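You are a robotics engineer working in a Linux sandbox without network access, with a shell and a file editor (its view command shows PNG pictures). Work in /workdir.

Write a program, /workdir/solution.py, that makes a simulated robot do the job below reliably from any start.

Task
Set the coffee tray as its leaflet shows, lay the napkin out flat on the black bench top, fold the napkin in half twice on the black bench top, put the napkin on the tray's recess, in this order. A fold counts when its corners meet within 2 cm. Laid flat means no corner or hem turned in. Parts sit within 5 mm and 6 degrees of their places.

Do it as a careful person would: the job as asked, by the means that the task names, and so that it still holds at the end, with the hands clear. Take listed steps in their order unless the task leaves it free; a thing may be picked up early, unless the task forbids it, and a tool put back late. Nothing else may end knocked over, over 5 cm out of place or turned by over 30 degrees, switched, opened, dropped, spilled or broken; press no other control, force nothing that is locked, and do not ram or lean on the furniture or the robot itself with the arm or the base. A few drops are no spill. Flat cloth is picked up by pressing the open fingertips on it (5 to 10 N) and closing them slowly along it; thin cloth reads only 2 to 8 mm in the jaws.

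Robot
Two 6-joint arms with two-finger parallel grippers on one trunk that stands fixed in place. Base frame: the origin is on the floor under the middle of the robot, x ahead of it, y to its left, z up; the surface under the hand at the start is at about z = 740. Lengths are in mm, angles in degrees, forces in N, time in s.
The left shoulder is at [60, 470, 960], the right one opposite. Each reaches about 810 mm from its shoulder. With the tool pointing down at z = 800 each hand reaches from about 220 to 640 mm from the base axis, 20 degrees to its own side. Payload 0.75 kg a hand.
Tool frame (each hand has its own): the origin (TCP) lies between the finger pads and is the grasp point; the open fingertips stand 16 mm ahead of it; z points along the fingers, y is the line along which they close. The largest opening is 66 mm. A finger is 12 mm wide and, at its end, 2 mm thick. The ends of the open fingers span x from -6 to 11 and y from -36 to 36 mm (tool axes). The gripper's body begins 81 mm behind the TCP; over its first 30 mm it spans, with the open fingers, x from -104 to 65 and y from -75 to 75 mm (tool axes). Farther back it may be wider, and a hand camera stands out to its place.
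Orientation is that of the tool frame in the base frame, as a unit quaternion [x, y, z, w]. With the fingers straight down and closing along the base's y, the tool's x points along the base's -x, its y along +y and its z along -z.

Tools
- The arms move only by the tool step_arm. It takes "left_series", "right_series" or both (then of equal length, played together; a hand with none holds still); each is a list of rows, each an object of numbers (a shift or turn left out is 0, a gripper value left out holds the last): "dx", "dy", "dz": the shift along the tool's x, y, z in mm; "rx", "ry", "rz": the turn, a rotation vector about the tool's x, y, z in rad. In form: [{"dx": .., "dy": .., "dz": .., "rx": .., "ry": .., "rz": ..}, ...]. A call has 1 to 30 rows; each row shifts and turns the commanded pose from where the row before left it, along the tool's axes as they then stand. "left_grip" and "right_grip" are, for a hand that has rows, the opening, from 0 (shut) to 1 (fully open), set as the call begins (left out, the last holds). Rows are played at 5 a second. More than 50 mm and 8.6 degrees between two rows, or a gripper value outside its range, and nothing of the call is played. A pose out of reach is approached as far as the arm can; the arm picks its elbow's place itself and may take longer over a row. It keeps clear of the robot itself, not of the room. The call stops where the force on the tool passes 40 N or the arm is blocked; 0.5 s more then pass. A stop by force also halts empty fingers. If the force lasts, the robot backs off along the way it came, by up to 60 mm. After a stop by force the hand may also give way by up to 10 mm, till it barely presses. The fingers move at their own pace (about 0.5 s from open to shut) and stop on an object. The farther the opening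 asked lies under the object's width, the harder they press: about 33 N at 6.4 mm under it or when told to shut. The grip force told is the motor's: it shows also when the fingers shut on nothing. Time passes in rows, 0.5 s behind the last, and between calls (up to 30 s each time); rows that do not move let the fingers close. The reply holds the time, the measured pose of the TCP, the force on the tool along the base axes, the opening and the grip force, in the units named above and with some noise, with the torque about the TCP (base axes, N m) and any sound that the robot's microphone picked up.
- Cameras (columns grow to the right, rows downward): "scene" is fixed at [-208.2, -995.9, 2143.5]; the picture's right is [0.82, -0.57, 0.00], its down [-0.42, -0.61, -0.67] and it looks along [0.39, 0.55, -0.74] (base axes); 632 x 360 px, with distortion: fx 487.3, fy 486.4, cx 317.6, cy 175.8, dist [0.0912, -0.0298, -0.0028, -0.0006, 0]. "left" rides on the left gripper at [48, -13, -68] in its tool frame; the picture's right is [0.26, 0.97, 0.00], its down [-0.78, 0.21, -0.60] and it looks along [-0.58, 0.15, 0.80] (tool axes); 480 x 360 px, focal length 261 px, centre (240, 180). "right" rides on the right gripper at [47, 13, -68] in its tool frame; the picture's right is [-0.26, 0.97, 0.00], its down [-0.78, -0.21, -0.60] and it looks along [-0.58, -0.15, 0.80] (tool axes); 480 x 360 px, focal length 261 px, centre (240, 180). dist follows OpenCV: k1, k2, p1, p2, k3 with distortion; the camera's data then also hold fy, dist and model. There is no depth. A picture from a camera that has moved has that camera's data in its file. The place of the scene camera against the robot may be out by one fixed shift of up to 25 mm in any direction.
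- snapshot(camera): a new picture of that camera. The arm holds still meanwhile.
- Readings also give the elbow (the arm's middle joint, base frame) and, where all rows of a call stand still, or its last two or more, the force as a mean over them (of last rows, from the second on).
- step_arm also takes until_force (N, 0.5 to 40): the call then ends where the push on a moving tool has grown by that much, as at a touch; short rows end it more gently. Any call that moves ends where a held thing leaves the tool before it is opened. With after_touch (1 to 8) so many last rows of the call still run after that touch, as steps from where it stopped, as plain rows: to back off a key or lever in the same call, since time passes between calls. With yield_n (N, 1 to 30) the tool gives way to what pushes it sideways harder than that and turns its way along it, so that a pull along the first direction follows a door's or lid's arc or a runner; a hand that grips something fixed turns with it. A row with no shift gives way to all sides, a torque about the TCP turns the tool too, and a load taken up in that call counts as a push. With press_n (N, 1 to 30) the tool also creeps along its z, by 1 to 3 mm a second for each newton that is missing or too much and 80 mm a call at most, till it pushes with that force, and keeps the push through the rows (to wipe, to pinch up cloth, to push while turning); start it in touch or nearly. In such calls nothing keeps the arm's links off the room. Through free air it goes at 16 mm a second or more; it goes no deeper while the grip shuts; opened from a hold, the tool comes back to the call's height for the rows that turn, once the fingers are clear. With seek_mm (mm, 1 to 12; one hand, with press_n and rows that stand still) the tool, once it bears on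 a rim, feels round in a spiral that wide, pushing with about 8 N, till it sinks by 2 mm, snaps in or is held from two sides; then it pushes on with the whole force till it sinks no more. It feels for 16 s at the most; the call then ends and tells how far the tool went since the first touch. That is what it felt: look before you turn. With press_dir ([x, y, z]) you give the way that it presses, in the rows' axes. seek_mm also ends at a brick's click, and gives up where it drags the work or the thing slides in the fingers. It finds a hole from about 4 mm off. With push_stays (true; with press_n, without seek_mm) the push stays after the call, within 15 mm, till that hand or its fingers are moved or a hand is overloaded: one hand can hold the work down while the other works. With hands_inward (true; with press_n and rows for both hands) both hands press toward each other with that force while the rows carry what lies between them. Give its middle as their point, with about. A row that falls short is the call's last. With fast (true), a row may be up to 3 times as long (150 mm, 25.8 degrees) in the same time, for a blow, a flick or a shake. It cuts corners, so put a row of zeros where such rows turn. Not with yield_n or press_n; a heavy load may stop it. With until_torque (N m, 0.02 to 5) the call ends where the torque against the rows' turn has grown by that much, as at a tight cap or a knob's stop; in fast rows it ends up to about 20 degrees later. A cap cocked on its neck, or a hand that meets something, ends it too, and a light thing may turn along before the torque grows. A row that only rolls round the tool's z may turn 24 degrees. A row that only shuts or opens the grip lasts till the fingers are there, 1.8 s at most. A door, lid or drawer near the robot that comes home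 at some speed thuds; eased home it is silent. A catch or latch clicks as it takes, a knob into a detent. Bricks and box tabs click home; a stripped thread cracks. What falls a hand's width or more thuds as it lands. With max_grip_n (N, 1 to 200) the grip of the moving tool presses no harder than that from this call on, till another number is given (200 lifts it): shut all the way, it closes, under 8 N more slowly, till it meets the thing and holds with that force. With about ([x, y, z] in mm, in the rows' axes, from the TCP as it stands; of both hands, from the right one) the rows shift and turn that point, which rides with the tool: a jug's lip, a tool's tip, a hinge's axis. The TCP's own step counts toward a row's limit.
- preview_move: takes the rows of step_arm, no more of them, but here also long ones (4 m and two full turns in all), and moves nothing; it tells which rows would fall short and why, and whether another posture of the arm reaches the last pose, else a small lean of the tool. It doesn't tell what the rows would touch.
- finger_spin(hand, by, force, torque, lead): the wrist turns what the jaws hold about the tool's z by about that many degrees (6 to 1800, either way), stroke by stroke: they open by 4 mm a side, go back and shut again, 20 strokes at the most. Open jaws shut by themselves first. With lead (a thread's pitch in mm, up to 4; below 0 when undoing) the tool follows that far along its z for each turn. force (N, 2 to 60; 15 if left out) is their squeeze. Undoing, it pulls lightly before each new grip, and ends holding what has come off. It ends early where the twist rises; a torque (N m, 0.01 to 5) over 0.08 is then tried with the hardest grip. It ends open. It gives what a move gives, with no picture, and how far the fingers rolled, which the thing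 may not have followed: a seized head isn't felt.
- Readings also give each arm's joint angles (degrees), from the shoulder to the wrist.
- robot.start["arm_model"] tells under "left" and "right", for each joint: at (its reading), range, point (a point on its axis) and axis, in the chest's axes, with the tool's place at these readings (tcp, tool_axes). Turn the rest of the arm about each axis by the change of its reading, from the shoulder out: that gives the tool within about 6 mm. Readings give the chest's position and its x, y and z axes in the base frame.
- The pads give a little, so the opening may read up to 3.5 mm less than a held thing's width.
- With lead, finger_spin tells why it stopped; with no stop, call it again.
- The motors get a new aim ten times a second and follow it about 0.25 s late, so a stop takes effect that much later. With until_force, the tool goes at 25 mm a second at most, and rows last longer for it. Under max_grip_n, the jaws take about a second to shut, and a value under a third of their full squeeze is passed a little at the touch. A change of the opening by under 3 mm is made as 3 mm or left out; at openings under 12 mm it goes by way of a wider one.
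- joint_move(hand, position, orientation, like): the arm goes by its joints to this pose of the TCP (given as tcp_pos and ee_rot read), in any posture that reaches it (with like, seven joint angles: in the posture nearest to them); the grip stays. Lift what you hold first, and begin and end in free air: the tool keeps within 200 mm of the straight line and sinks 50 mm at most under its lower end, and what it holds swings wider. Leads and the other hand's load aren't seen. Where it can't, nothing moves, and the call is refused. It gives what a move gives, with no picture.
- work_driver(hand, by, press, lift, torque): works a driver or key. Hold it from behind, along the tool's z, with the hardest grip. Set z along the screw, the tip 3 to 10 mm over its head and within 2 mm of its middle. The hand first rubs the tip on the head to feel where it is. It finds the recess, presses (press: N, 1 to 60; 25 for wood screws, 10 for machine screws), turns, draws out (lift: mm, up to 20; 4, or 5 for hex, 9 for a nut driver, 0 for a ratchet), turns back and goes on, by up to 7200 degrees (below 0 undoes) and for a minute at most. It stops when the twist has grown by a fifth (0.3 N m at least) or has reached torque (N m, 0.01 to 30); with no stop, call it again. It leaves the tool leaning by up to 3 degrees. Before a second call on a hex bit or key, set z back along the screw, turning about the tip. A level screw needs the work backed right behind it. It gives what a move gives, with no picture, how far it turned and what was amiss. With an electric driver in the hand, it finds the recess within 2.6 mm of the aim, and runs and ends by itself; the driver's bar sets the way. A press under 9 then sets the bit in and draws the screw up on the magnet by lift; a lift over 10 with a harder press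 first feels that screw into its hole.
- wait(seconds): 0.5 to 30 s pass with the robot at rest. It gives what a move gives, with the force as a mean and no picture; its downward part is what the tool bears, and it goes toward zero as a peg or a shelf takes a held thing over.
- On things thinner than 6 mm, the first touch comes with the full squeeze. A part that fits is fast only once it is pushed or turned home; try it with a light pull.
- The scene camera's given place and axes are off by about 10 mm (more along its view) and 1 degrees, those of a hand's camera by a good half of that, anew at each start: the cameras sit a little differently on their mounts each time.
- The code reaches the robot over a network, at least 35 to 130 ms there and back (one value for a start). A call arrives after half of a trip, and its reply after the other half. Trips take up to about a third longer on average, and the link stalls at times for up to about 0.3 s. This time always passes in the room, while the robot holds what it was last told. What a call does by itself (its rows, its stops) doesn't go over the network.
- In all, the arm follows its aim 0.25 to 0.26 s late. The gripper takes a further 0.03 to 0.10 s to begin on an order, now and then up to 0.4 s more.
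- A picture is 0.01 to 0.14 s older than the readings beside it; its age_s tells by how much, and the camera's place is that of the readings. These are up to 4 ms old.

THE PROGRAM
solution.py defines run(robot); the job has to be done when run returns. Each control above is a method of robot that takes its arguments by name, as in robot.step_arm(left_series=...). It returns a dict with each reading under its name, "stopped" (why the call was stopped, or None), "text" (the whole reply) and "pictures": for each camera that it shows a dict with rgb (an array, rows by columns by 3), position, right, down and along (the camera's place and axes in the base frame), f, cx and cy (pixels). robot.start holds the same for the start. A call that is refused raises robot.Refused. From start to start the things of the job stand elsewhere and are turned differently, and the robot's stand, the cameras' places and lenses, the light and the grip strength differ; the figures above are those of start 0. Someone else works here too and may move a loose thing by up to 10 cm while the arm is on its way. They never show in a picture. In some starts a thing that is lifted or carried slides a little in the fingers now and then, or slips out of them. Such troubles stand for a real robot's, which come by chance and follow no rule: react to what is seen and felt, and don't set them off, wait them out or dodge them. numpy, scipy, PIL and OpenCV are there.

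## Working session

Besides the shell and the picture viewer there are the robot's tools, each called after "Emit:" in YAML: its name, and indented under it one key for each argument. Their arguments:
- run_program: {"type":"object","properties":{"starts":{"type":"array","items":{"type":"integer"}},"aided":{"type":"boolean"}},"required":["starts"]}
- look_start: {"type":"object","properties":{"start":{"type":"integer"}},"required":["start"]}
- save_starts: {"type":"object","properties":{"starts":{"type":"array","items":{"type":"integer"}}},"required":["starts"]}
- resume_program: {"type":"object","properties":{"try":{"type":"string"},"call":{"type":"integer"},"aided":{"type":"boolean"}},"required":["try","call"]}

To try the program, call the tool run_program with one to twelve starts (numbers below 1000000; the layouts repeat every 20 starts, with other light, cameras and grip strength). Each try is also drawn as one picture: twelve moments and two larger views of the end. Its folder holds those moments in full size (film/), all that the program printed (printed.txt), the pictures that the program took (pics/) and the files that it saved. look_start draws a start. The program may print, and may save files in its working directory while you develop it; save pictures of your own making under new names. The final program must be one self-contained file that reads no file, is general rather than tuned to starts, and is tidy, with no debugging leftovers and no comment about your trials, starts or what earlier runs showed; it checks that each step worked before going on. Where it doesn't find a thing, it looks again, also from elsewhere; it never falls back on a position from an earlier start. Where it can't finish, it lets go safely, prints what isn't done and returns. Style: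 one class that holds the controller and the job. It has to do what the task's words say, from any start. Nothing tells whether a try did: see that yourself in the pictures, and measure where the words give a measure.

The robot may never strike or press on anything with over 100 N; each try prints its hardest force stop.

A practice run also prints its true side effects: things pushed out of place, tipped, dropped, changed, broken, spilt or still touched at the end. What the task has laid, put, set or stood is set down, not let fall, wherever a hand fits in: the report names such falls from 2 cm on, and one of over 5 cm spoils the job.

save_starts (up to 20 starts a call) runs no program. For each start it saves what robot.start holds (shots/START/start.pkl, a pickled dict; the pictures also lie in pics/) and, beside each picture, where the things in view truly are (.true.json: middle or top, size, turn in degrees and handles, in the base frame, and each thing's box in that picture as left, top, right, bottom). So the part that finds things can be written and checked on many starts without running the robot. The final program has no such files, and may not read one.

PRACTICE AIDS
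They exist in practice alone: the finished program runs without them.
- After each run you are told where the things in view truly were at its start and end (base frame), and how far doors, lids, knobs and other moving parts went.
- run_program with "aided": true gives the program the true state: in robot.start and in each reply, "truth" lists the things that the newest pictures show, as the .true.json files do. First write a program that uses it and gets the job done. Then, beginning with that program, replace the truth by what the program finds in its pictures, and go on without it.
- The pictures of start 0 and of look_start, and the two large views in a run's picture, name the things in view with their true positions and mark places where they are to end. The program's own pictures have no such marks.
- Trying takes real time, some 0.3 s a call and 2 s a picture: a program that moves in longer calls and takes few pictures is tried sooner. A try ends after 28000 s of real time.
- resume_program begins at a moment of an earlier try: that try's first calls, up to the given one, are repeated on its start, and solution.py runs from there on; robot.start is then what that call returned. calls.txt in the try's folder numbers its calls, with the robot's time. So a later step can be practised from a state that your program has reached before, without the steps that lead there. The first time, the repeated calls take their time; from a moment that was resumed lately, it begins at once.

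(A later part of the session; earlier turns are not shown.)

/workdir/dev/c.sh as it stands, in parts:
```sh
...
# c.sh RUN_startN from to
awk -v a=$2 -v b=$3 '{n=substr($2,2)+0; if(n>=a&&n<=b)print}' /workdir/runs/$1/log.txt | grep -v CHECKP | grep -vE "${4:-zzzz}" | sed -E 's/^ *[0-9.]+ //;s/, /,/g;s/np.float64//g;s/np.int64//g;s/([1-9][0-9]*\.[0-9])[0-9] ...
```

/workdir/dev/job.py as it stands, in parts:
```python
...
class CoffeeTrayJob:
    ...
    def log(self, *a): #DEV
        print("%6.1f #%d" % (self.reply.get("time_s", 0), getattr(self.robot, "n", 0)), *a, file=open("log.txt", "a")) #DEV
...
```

```bash
cd /workdir; python3 - <<'E'
import glob,re,cv2,numpy as np
sel=[(5,91),(5,204),(5,326),(19,377),(19,492),(9,171),(9,248),(2,203),(2,369),(7,374),(3,419),(16,557)]
ims=[]
for s,n in sel:
    d='runs/114_start%d'%s
    F=sorted(glob.glob(d+'/air_*'),key=lambda m:int(re.search(r'air_(\d+)',m)[1])); F=[f for f in F if int(re.search(r'air_(\d+)',f)[1])>n][:2]
    for f in F:
        im=cv2.imread(f)[150:380,40:260].copy(); im=cv2.resize(im,None,fx=1.1,fy=1.1); cv2.putText(im,'%d #%d'%(s,n),(2,12),0,.45,(0,255,255)); ims.append(im)
cv2.imwrite('/tmp/m.png',np.vstack([np.hstack(ims[k:k+6]) for k in range(0,24,6)]))
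E
grep -E "TRUTH|caught|LAY|corner|firm|DRAG|kite" runs/114_start19/log.txt | sed -n '1,200p' | sed -E 's/^ *[0-9.]+ //;s/, /,/g' | awk -F'[# ]' '$2>=330 && $2<=500' | cut -c1-150
```

```text
#341 TRUTH survey 0.90 [[24,30,1],[305,96,1],[242,378,1],[34,285,4]] 0.91 759.0
#349 DRAG 3 1 [2.4 4.5 2.6 6.7] [1 0 1 1] 45
#353 TRUTH survey 0.95 [[63,0,1],[346,70,1],[283,353,1],[65,262,3]] 0.95 754.0
#361 DRAG 3 3 [1.3 3.6 2.  5.7] [1 0 1 0] 45
#365 TRUTH survey 0.95 [[36,20,1],[313,100,1],[246,380,1],[26,288,3]] 0.95 751.0
#373 DRAG 3 1 [1.2 3.5 2.1 4.6] [1 0 1 1] 43
#377 TRUTH survey 0.95 [[92,-4,2],[376,65,1],[307,346,1],[89,251,3]] 0.95 753.0
#377 kite [339.  80.]
#377 TRUTH from [[-247,-84,2],[36,-14,1],[-32,266,1],[-250,171,3]] 0.95 753.0
#385 firm ('left',0.0)
#387 kite [105.  37.]
#387 TRUTH from [[2,-43,3],[275,20,1],[223,293,1],[1,207,3]] 0.92 757.0
#394 firm ('left',2.2)
#400 TRUTH low [[102,18,285],[79,5,68],[-4,-3,-15],[102,-31,123]] 0.11 1441.0
#405 caught 1.6 [1.6 0.7 5.2] 324 [  60.   31.   73.  100.   45. -111.]
#405 TRUTH caught [[100,24,286],[77,10,69],[2,5,-16],[98,-28,123]] 0.12 1442.0
#409 TRUTH taut [[189,309,-37],[60,142,-215],[2,-21,-1],[60,155,-165]] 0.15 1100.0
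#409 LAY sideways 338 2.2 1.6
#412 TRUTH laid [[384,170,1],[104,235,1],[50,-36,49],[142,205,1]] 0.52 811.0
#420 TRUTH survey 0.49 [[382,184,1],[100,233,1],[51,-36,51],[138,204,1]] 0.53 812.0
#422 TRUTH near [[382,184,1],[100,233,1],[51,-36,51],[138,204,1]] 0.53 813.0
#422 corner left [ 95. 240.] 84 [146,236] 20
#431 firm ('left',1.6)
#435 TRUTH taut [[122,249,-243],[120,232,-29],[-10,-13,-1],[-25,22,-238]] 0.13 1089.0
#435 LAY toward 251 1.6 1.6
#437 TRUTH laid [[277,330,1],[44,308,1],[33,33,7],[262,76,1]] 0.79 768.0
#452 TRUTH survey 0.82 [[283,330,1],[37,305,1],[17,37,2],[256,77,1]] 0.82 766.0
#461 DRAG 3 3 [5.3 6.4 3.6 7.3] [1 0 0 0] 45
#465 TRUTH survey 0.87 [[271,360,1],[-12,326,1],[5,59,1],[227,104,1]] 0.87 766.0
#472 DRAG 1 1 [4.2 7.4 2.7 4.7] [1 0 1 1] 45
#476 TRUTH survey 0.95 [[308,317,1],[26,285,1],[34,6,1],[273,57,1]] 0.95 758.0
#488 DRAG 1 3 [2.3 4.6 1.5 3.6] [1 1 0 0] 43
#492 TRUTH survey 0.97 [[286,337,1],[-4,321,3],[7,30,1],[248,81,1]] 0.97 751.0
#492 kite [ 27. 309.]
#492 TRUTH from [[259,27,1],[-31,11,3],[-19,-279,1],[221,-228,1]] 0.97 751.0
#500 firm ('left',1.6)
```

View /tmp/m.png

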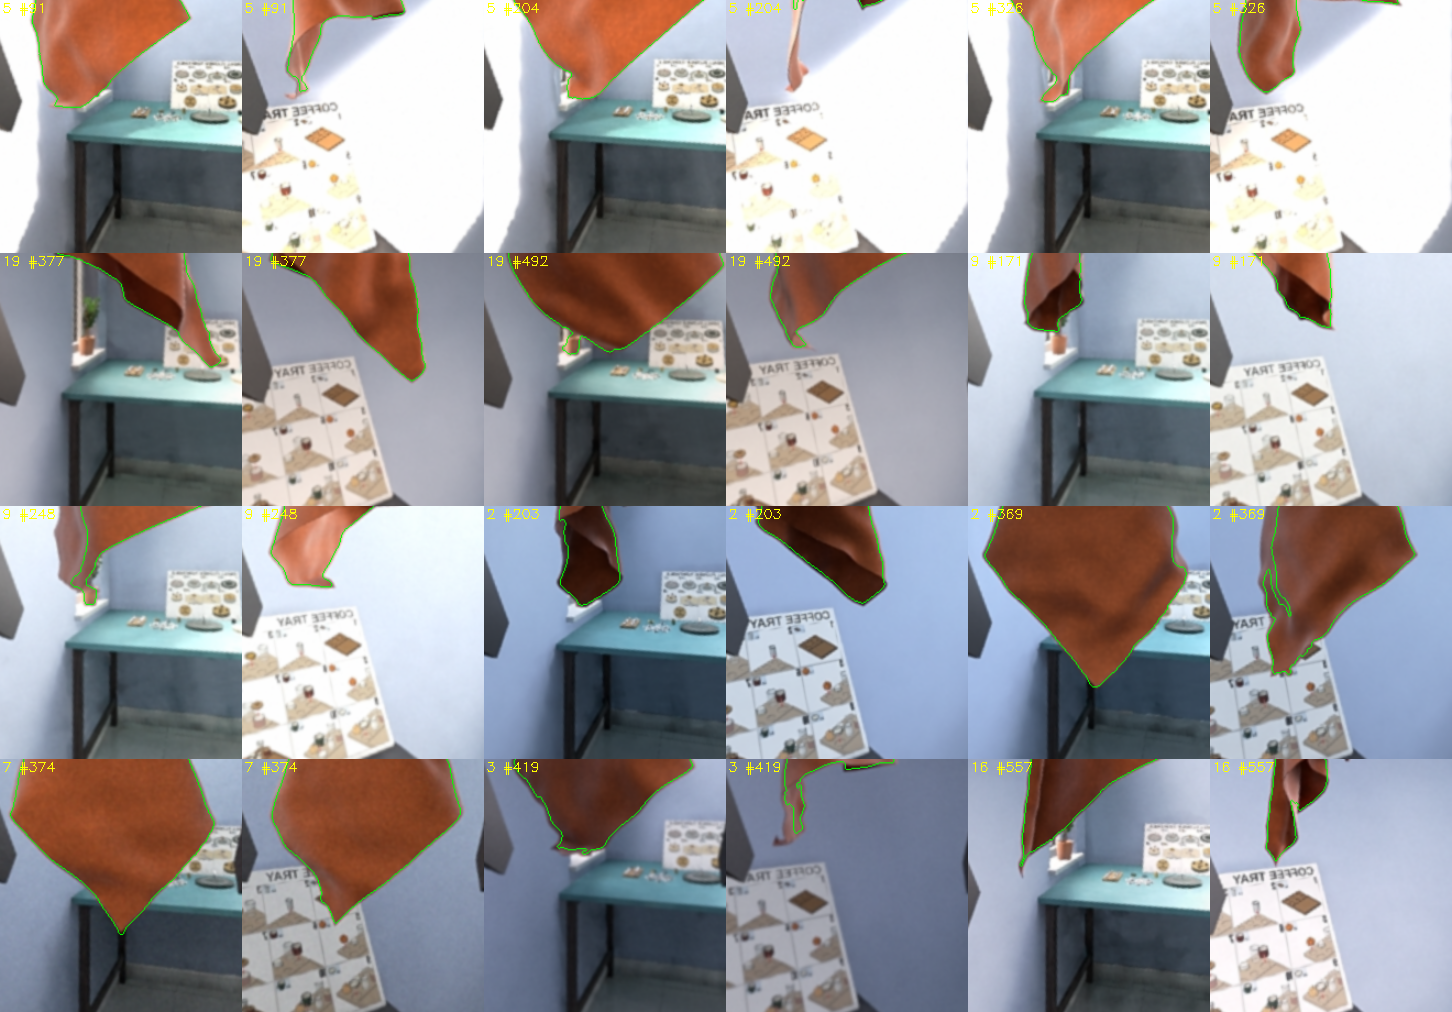

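```bash
cd /workdir; python3 dev/cyc.py 114_start14 114_start16 114_start3 114_start7; python3 - <<'E'
import cv2
im=cv2.imread('/tmp/m.png'); print(im.shape)
E
grep -E "#(42[0-9]|43[0-9]) " runs/114_start15/log.txt | sed -E 's/^ *[0-9.]+ //;s/, /,/g' | cut -c1-150;  grep -E "#(39[0-9]|40[0-9]) " runs/114_start1/log.txt | sed -E 's/^ *[0-9.]+ //;s/, /,/g' | cut -c1-150
```

```text
(1666, 1446, 3)
#421 end hold [3.1] [153.3 395.8] [153.2 413.5]
#421 TRUTH end [[176,404,1],[168,410,11],[178,410,7],[170,408,3]] 0.25 766.0
#421 LAYERS 2.70 3.10 true [7,9,11,14,9,8]
#423 over 0.0 3.1 [ 175. -174.]
#423 TRUTH over [[197,-166,161],[189,-164,171],[198,-163,169],[191,-162,166]] 0.11 911.0
#424 TRUTH laying [[199,-62,36],[190,-62,46],[200,-60,44],[192,-59,41]] 0.19 786.0
#425 end down 3.1 [-0.  -0.   0.8]
#425 TRUTH down [[195,-51,22],[191,-54,36],[200,-52,34],[193,-51,30]] 0.19 785.0
#432 TRUTH folded [[194,-42,9],[190,-44,22],[196,-39,11],[189,-37,9]] 0.2 784.0
#432 OFF [-6. -2.] 8
#432 SHAPE [ 63. 161.] [10. 10.  3. 20.] fill 0.632 turn -8 true [7,8,13,14,4,15]
#437 TRUTH survey 0.03 [[194,-42,9],[190,-44,22],[196,-39,11],[189,-37,9]] 0.2 784.0
#390 end hold [3.1] [158.3 395.8] [159.8 408.2]
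#390 TRUTH end [[190,404,6],[189,406,3],[184,403,15],[188,405,11]] 0.26 773.0
#390 LAYERS 2.80 3.10 true [4,5,6,13,11,8]
#392 over 0.0 3.1 [ 176. -175.]
#392 TRUTH over [[207,-167,178],[205,-162,174],[201,-171,180],[204,-168,180]] 0.1 920.0
#393 TRUTH laying [[211,-53,43],[206,-44,36],[203,-60,48],[207,-56,47]] 0.21 788.0
#395 end down 3.1 [ 1.2 -0.1  0.8]
#395 TRUTH down [[208,-45,31],[204,-35,22],[190,-55,39],[207,-43,32]] 0.22 780.0
#402 TRUTH folded [[207,-29,11],[206,-27,9],[204,-35,16],[207,-29,12]] 0.24 780.0
#402 OFF [19.  7.] -3
#407 steer right 0 0 [2.4 2.3 8. ] [-4.9,-5.7,7.3]
```

View /tmp/m.png

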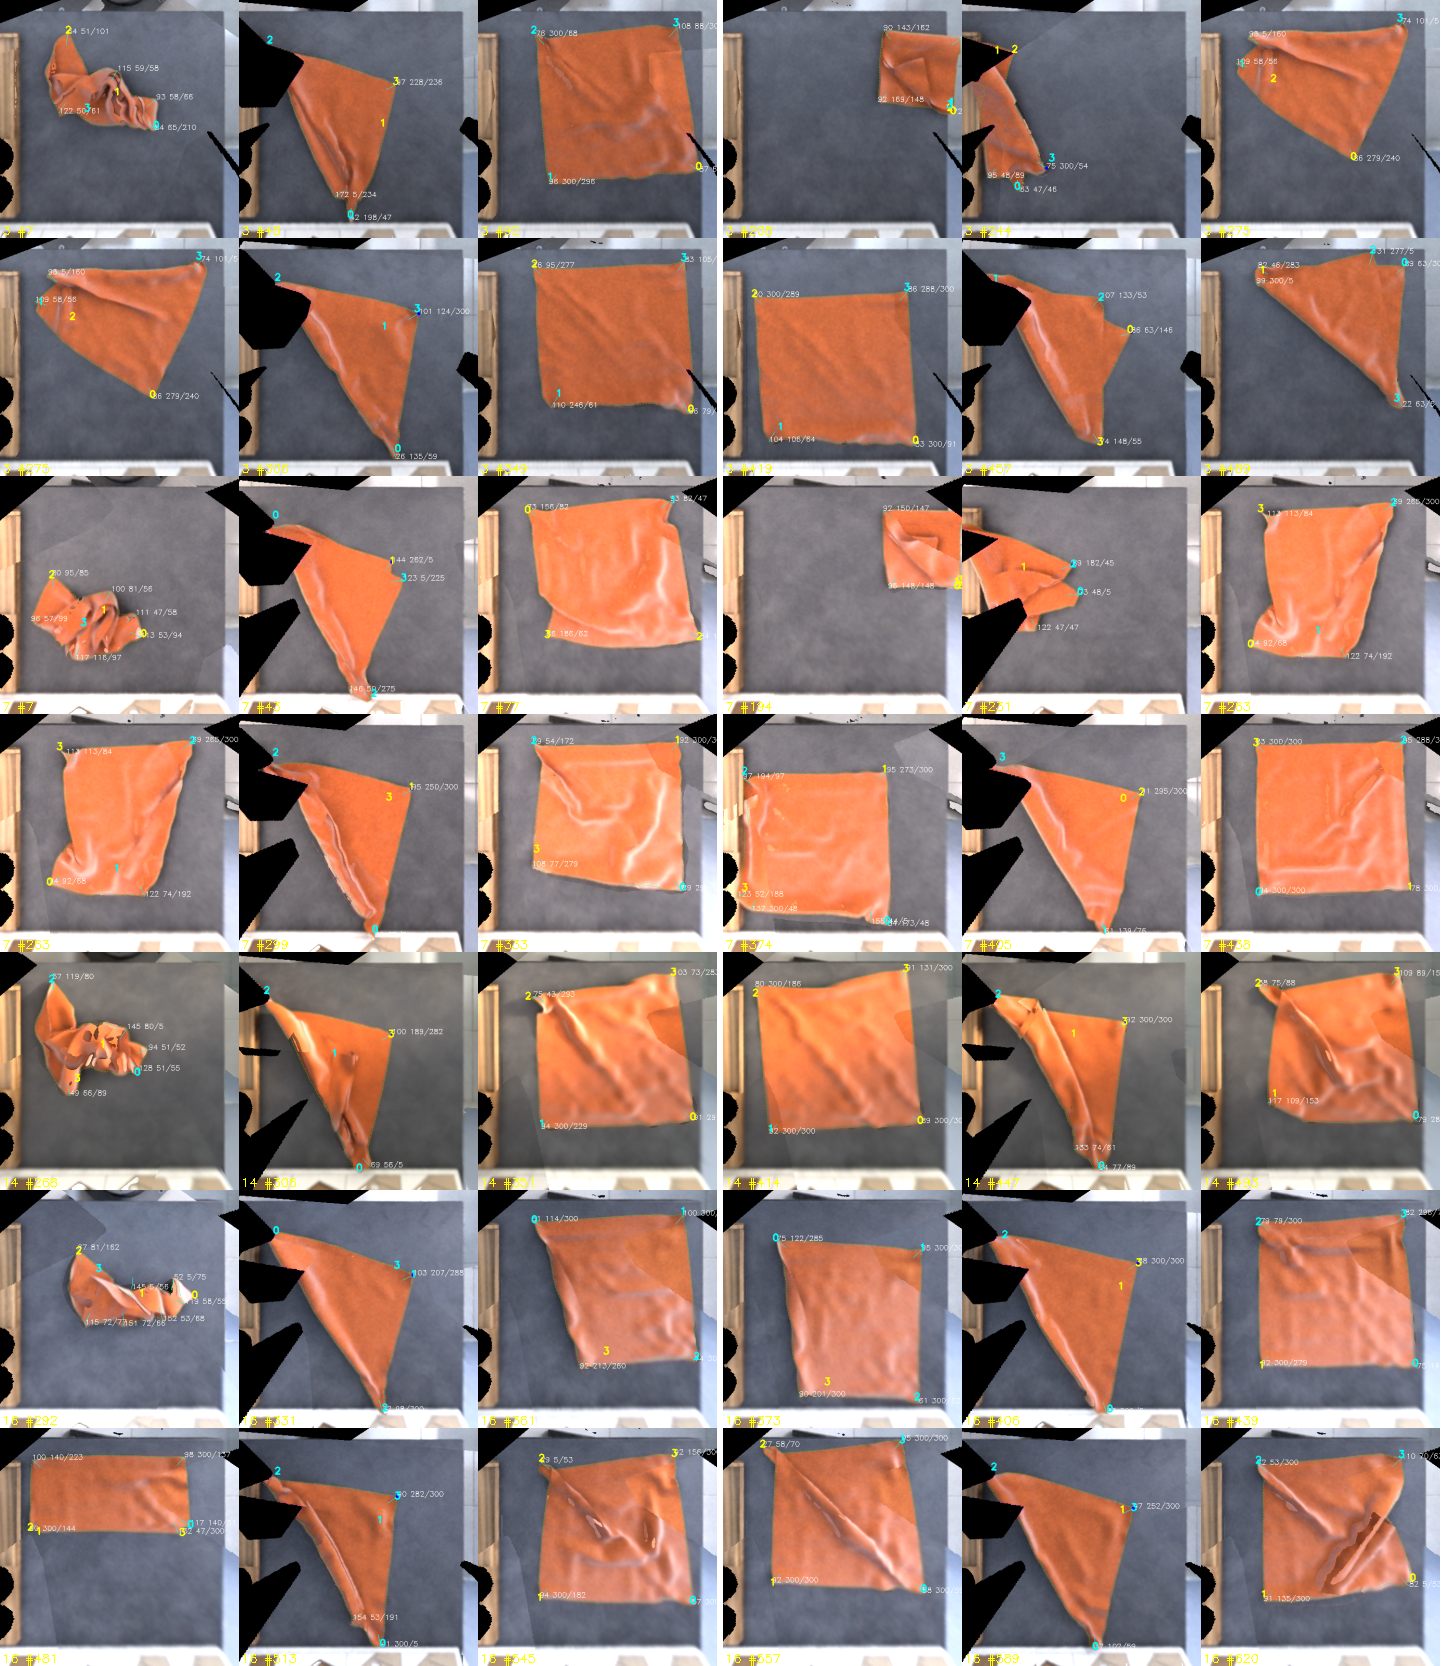

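```bash
cd /workdir; cat > dev/lays.py <<'E'
import sys,glob,re,numpy as np
for d in sorted([d for a in sys.argv[1:] for d in glob.glob('/workdir/runs/%s*'%a)]):
    L=open(d+'/log.txt').read().split('\n'); taut=None; half=None
    g=lambda l:np.array(eval(re.search(r'\[\[.*?\]\]',l)[0]),float)
    for i,l in enumerate(L):
        if 'TRUTH taut' in l: taut=g(l)
        if 'TRUTH near' in l: half=g(l)
        if 'LAY toward' in l and taut is not None and half is not None:
            span=int(l.split('toward')[1].split()[0])
            sv=next((m for m in L[i:] if 'TRUTH survey' in m),None)
            if not sv or not 215<span<290: continue
            F=g(sv); r=np.argmin(np.linalg.norm(taut,axis=1)); nb=[(r+1)%4,(r-1)%4]; l_=max(nb,key=lambda k:taut[k,2]); fr=nb[0]+nb[1]-l_; fl=(r+2)%4
            e=np.array([np.cos(np.radians(64)),np.sin(np.radians(64)),0]); n=np.array([e[1],-e[0],0])
            loc=lambda p:'(%4d %4d %4d)'%(p@e,p@n,p[2]); D=lambda C,a,b:np.linalg.norm(C[a]-C[b])
            print(d.split('/')[-1][:3],d.split('start')[1].rjust(2),l.split()[1].ljust(5),span,'k',fr,'half %3d %3d z%2d'%(D(half,fr,r),D(half,fr,fl),half[fr,2]),'FR',loc(taut[fr]),'FL',loc(taut[fl]),'-> right %3d far %3d left %3d near %3d diag %3d %3d'%(D(F,r,fr),D(F,fr,fl),D(F,fl,l_),D(F,l_,r),D(F,fr,l_),D(F,r,fl)),'z',int(F[fr,2]),sv.split()[-2])
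E
python3 dev/lays.py 112 114 | sort -k1,1 -k2,2n
```

```text
112  0 #146  260 k 1 half 276  57 z 1 FR (  17  -20 -248) FL ( 275   22 -251) -> right 280 far 288 left 230 near 270 diag 344 407 z 2 0.9
112  1 #120  244 k 3 half 252 280 z 1 FR ( 249  -21  -14) FL ( 305   30 -219) -> right 255 far 279 left 250 near 290 diag  41 410 z 1 0.51
112  1 #55   250 k 3 half 267 224 z 1 FR (  29   -1 -255) FL ( 296  -14 -242) -> right 284 far 268 left 188 near 263 diag 357 347 z 1 0.76
112  2 #216  250 k 1 half 205 186 z 2 FR (  44   36 -204) FL ( 296    7 -189) -> right 255 far 284 left 167 near 276 diag 302 387 z 6 0.74
112  3 #63   241 k 1 half 258 172 z 1 FR (  17  -11 -241) FL ( 282   42 -251) -> right 259 far 281 left 285 near 273 diag 367 408 z 9 0.88
112  4 #63   226 k 1 half 237 179 z 1 FR ( -21    0 -229) FL ( 211   46 -274) -> right 266 far 280 left 258 near 209 diag 307 400 z 6 0.89
112  5 #173  230 k 0 half 247 278 z 1 FR ( 249    0   -8) FL ( 263   24 -228) -> right 269 far 262 left 243 near 278 diag  22 366 z 1 0.46
112  5 #97   230 k 3 half 223 166 z-5 FR ( 130   32 -174) FL ( 235   29 -149) -> right 275 far 249 left 198 near 282 diag  54 360 z 1 0.47
112  6 #54   255 k 0 half 154 255 z 2 FR ( -11    4 -234) FL ( 274   25 -234) -> right 275 far 295 left 285 near 286 diag 406 400 z 5 0.94
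112  7 #210  253 k 2 half 285 217 z 1 FR (  -6  -15 -263) FL ( 264  -28 -219) -> right 276 far 292 left 281 near 272 diag 393 399 z 9 0.91
112  7 #57   231 k 3 half 247 232 z 1 FR (  -6  -19 -236) FL ( 278  -12 -235) -> right 254 far 293 left 238 near 262 diag 334 403 z 1 0.83
112 11 #190  232 k 3 half 275 245 z 4 FR (   4   -5 -248) FL ( 273  -47 -233) -> right 260 far 272 left 216 near 274 diag 367 356 z 1 0.75
112 11 #52   227 k 3 half 204 246 z 1 FR (  -1  -24 -259) FL ( 269  -25 -264) -> right 289 far 291 left 283 near 276 diag 399 407 z 1 0.95
112 13 #56   264 k 1 half 280 275 z 4 FR (   7  -10 -260) FL ( 281   25 -263) -> right 256 far 289 left 277 near 256 diag 362 399 z 1 0.82
114  1 #254  247 k 0 half 275  97 z 1 FR (   3   10 -253) FL ( 272   16 -256) -> right 283 far 289 left 288 near 273 diag 398 403 z 2 0.93
114  1 #69   234 k 3 half 171 246 z 2 FR (  -1   16 -258) FL ( 281   -3 -262) -> right 286 far 289 left 282 near 272 diag 393 406 z 1 0.93
114  2 #110  226 k 1 half 171 171 z-1 FR (  21   -7 -199) FL ( 257  -25 -193) -> right 192 far 256 left 154 near 209 diag 270 304 z 3 0.67
114  2 #171  236 k 0 half 247 250 z 1 FR ( -32  -26 -219) FL ( 240   17 -255) -> right 228 far 278 left 287 near 272 diag 354 396 z 1 0.86
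114  2 #251  227 k 1 half 229 219 z 1 FR (   8   12 -245) FL ( 274   -7 -238) -> right 250 far 276 left 256 near 261 diag 366 371 z 26 0.8
114  2 #312  246 k 0 half 250 243 z 2 FR (  -4  -32 -244) FL ( 259   37 -237) -> right 204 far 285 left 282 near 281 diag 361 381 z 3 0.84
114  2 #412  261 k 2 half 249 254 z 1 FR (  -7  -17 -253) FL ( 256  -25 -259) -> right 284 far 291 left 284 near 286 diag 408 401 z 5 0.93
114  3 #260  258 k 0 half 263  85 z 5 FR ( 193   18 -197) FL ( 275  -40   17) -> right 279 far 280 left 269 near  68 diag 214 316 z 1 0.61
114  3 #333  253 k 1 half 231 236 z 7 FR (   6    6 -223) FL ( 267  -20 -270) -> right 253 far 256 left 291 near 287 diag 354 410 z 16 0.88
114  3 #470  250 k 2 half 206 278 z19 FR ( 208  -42  -44) FL ( 258   15 -222) -> right 215 far 288 left 261 near 273 diag  65 356 z 10 0.5
114  3 #73   230 k 1 half 270 184 z 1 FR (  -1  -14 -256) FL ( 272   10 -271) -> right 283 far 286 left 279 near 273 diag 382 411 z 9 0.91
114  5 #140  228 k 0 half 276 215 z 1 FR ( -11   22 -278) FL ( 248  -26 -250) -> right 272 far 285 left 250 near 260 diag 406 346 z 10 0.88
114  5 #262  229 k 0 half 270 180 z 1 FR (  -3   24 -271) FL ( 247  -18 -252) -> right 264 far 287 left 251 near 273 diag 404 355 z 10 0.86
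114  5 #375  226 k 0 half 271 202 z 1 FR (  -1    7 -271) FL ( 259   -3 -244) -> right 233 far 273 left 235 near 267 diag 384 329 z 16 0.76
114  5 #439  219 k 3 half 257 241 z 4 FR (   6   -3 -263) FL ( 287   -7 -233) -> right 231 far 294 left 259 near 232 diag 317 395 z 1 0.83
114  5 #60   251 k 1 half 208 182 z 2 FR (   7   27 -203) FL ( 257   48 -247) -> right 211 far 271 left 264 near 284 diag 345 382 z 18 0.84
114  7 #246  233 k 0 half 275 118 z11 FR (   9  -13 -263) FL (  80   15 -184) -> right 260 far 131 left 286 near 256 diag 386 258 z 1 0.7
114  7 #313  246 k 3 half 241 256 z 1 FR ( -24    5 -214) FL ( 260   14 -250) -> right 209 far 290 left 283 near 276 diag 342 401 z 1 0.83
114  7 #419  252 k 0 half 252 256 z 1 FR (   2  -37 -242) FL ( 272   32 -234) -> right 287 far 291 left 282 near 284 diag 403 405 z 7 0.94
114  7 #59   231 k 3 half 277 229 z 5 FR (  39  -21 -260) FL ( 294  -23 -201) -> right 242 far 292 left 267 near 280 diag 354 410 z 1 0.87
114  9 #143  221 k 1 half 239 223 z 1 FR ( -10    7 -239) FL ( 253  -27 -253) -> right 271 far 234 left 182 near 274 diag 356 315 z 18 0.79
114  9 #220  259 k 1 half 172 262 z31 FR ( -13  -12 -185) FL ( 249    3 -243) -> right 208 far 253 left 288 near 271 diag 339 377 z 1 0.89
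114  9 #299  257 k 2 half 262 246 z 6 FR ( 278  -25    9) FL ( 251   11 -235) -> right 251 far 288 left 163 near 238 diag 299 357 z 4 0.73
114  9 #371  239 k 3 half 179 266 z 1 FR (   6  -65 -182) FL ( 197   16 -260) -> right 114 far 246 left 282 near 241 diag 302 304 z 1 0.75
114  9 #438  246 k 3 half 155 240 z 1 FR (  -5  -46 -162) FL ( 235   18 -224) -> right 200 far 236 left 269 near 261 diag 294 379 z 1 0.85
114 13 #188  227 k 1 half 252 145 z 7 FR (  16   -7 -242) FL ( 267   33 -242) -> right 198 far 260 left 243 near 254 diag 324 352 z 4 0.73
114 13 #254  243 k 1 half 233 264 z 5 FR (  -1  -21 -210) FL ( 245    5 -251) -> right 182 far 269 left 233 near 275 diag 345 337 z 11 0.75
114 13 #315  237 k 0 half 278 180 z 6 FR ( 182  -16 -135) FL ( 254  158 -142) -> right 188 far 226 left 243 near 235 diag 286 340 z 1 0.68
114 13 #388  246 k 1 half 270 168 z 4 FR (  20  -19 -233) FL ( 255   22 -219) -> right 192 far 240 left 239 near 267 diag 304 357 z 1 0.68
114 13 #58   254 k 3 half 241 200 z 1 FR (  -6   12 -232) FL ( 265   21 -247) -> right 175 far 273 left 253 near 253 diag 313 360 z 1 0.77
114 14 #332  226 k 1 half 179 225 z 5 FR ( -13   33 -231) FL ( 250   14 -264) -> right 246 far 291 left 280 near 282 diag 385 392 z 7 0.88
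114 14 #473  233 k 1 half 167 258 z 1 FR ( -17    3 -197) FL ( 249   47 -269) -> right 214 far 275 left 278 near 267 diag 331 396 z 1 0.83
114 15 #291  249 k 3 half 278 229 z 4 FR (   3  -11 -251) FL ( 283   -2 -254) -> right 284 far 291 left 279 near 279 diag 395 406 z 1 0.95
114 16 #344  244 k 3 half 244 275 z 6 FR ( 139    5 -190) FL ( 250   25 -267) -> right 288 far 174 left 280 near 286 diag 307 408 z 1 0.84
114 16 #419  249 k 1 half 254 237 z 1 FR (  -6  -12 -247) FL ( 278   13 -254) -> right 276 far 296 left 287 near 279 diag 399 406 z 1 0.93
114 16 #528  240 k 1 half 218 238 z11 FR (  -2    1 -206) FL ( 266   55 -245) -> right 268 far 295 left 284 near 255 diag 379 399 z 1 0.85
114 16 #601  232 k 1 half 265 268 z 1 FR ( -20  -41 -239) FL ( 249  -14 -272) -> right 258 far 288 left 238 near 275 diag 377 373 z 1 0.79
114 17 #367  246 k 1 half 270  53 z 1 FR (  32   -4 -258) FL ( 268  -17 -236) -> right 279 far 279 left 166 near 273 diag 342 358 z 2 0.8
114 17 #447  250 k 3 half 278 253 z13 FR (   0  -14 -245) FL ( 275    8 -263) -> right 258 far 290 left 279 near 277 diag 374 406 z 1 0.9
114 17 #578  243 k 3 half 246 275 z 1 FR ( -16  -10 -229) FL ( 264   28 -254) -> right 270 far 294 left 251 near 265 diag 353 407 z 1 0.85
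114 19 #322  262 k 1 half 163 267 z27 FR (  28    1 -245) FL ( 301   28 -227) -> right 288 far 288 left 227 near 255 diag 330 410 z 1 0.91
114 19 #435  251 k 3 half 260 244 z 1 FR (   8  -32 -238) FL ( 277    0 -243) -> right 242 far 254 left 247 near 268 diag 316 395 z 1 0.82
114 19 #543  261 k 2 half 215 284 z 1 FR ( 248  -28  -15) FL ( 292   63 -187) -> right 245 far 270 left 246 near 282 diag  44 358 z 1 0.48
114 19 #642  252 k 0 half 240 131 z 1 FR (  81   36 -127) FL ( 237   39 -166) -> right 180 far 197 left 167 near 261 diag 231 331 z 9 0.48
```

```bash
cd /workdir; ls runs/114_start15/pics | tail -60 | tr '\n' ' ' | cut -c1-900; python3 - <<'E'
import glob,re,cv2,numpy as np
def M(s,pat):
    return [cv2.resize(cv2.imread(f)[:,:560],(480,400)) for f in sorted(glob.glob('runs/114_start%d/map_%s*'%(s,pat)))]
ims=M(15,'432')+M(15,'437')+M(15,'41')[-1:]+M(1,'402')+M(1,'413')+M(7,'505')
cv2.imwrite('/tmp/m.png',np.vstack([np.hstack(ims[:3]),np.hstack(ims[3:6])]))
E
```

```text
419_left.json 419_left.png 433_left.json 433_left.png 435_left.json 435_left.png 445_left.json 445_left.png 447_left.json 447_left.png 457_left.json 457_left.png 459_left.json 459_left.png 480_right.json 480_right.png 482_right.json 482_right.png 485_left.json 485_left.png 487_left.json 487_left.png 489_left.json 489_left.png 491_left.json 491_left.png 504_right.json 504_right.png 506_right.json 506_right.png 525_left.json 525_left.png 527_left.json 527_left.png 529_left.json 529_left.png 551_left.json 551_left.png 553_left.json 553_left.png 564_right.json 564_right.png 566_right.json 566_right.png 592_left.json 592_left.png 595_left.json 595_left.png 597_left.json 597_left.png 630_left.json 630_left.png 632_left.json 632_left.png 634_left.json 634_left.png 661_left.json 661_left.png 663_left.json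 663_left.png 
```

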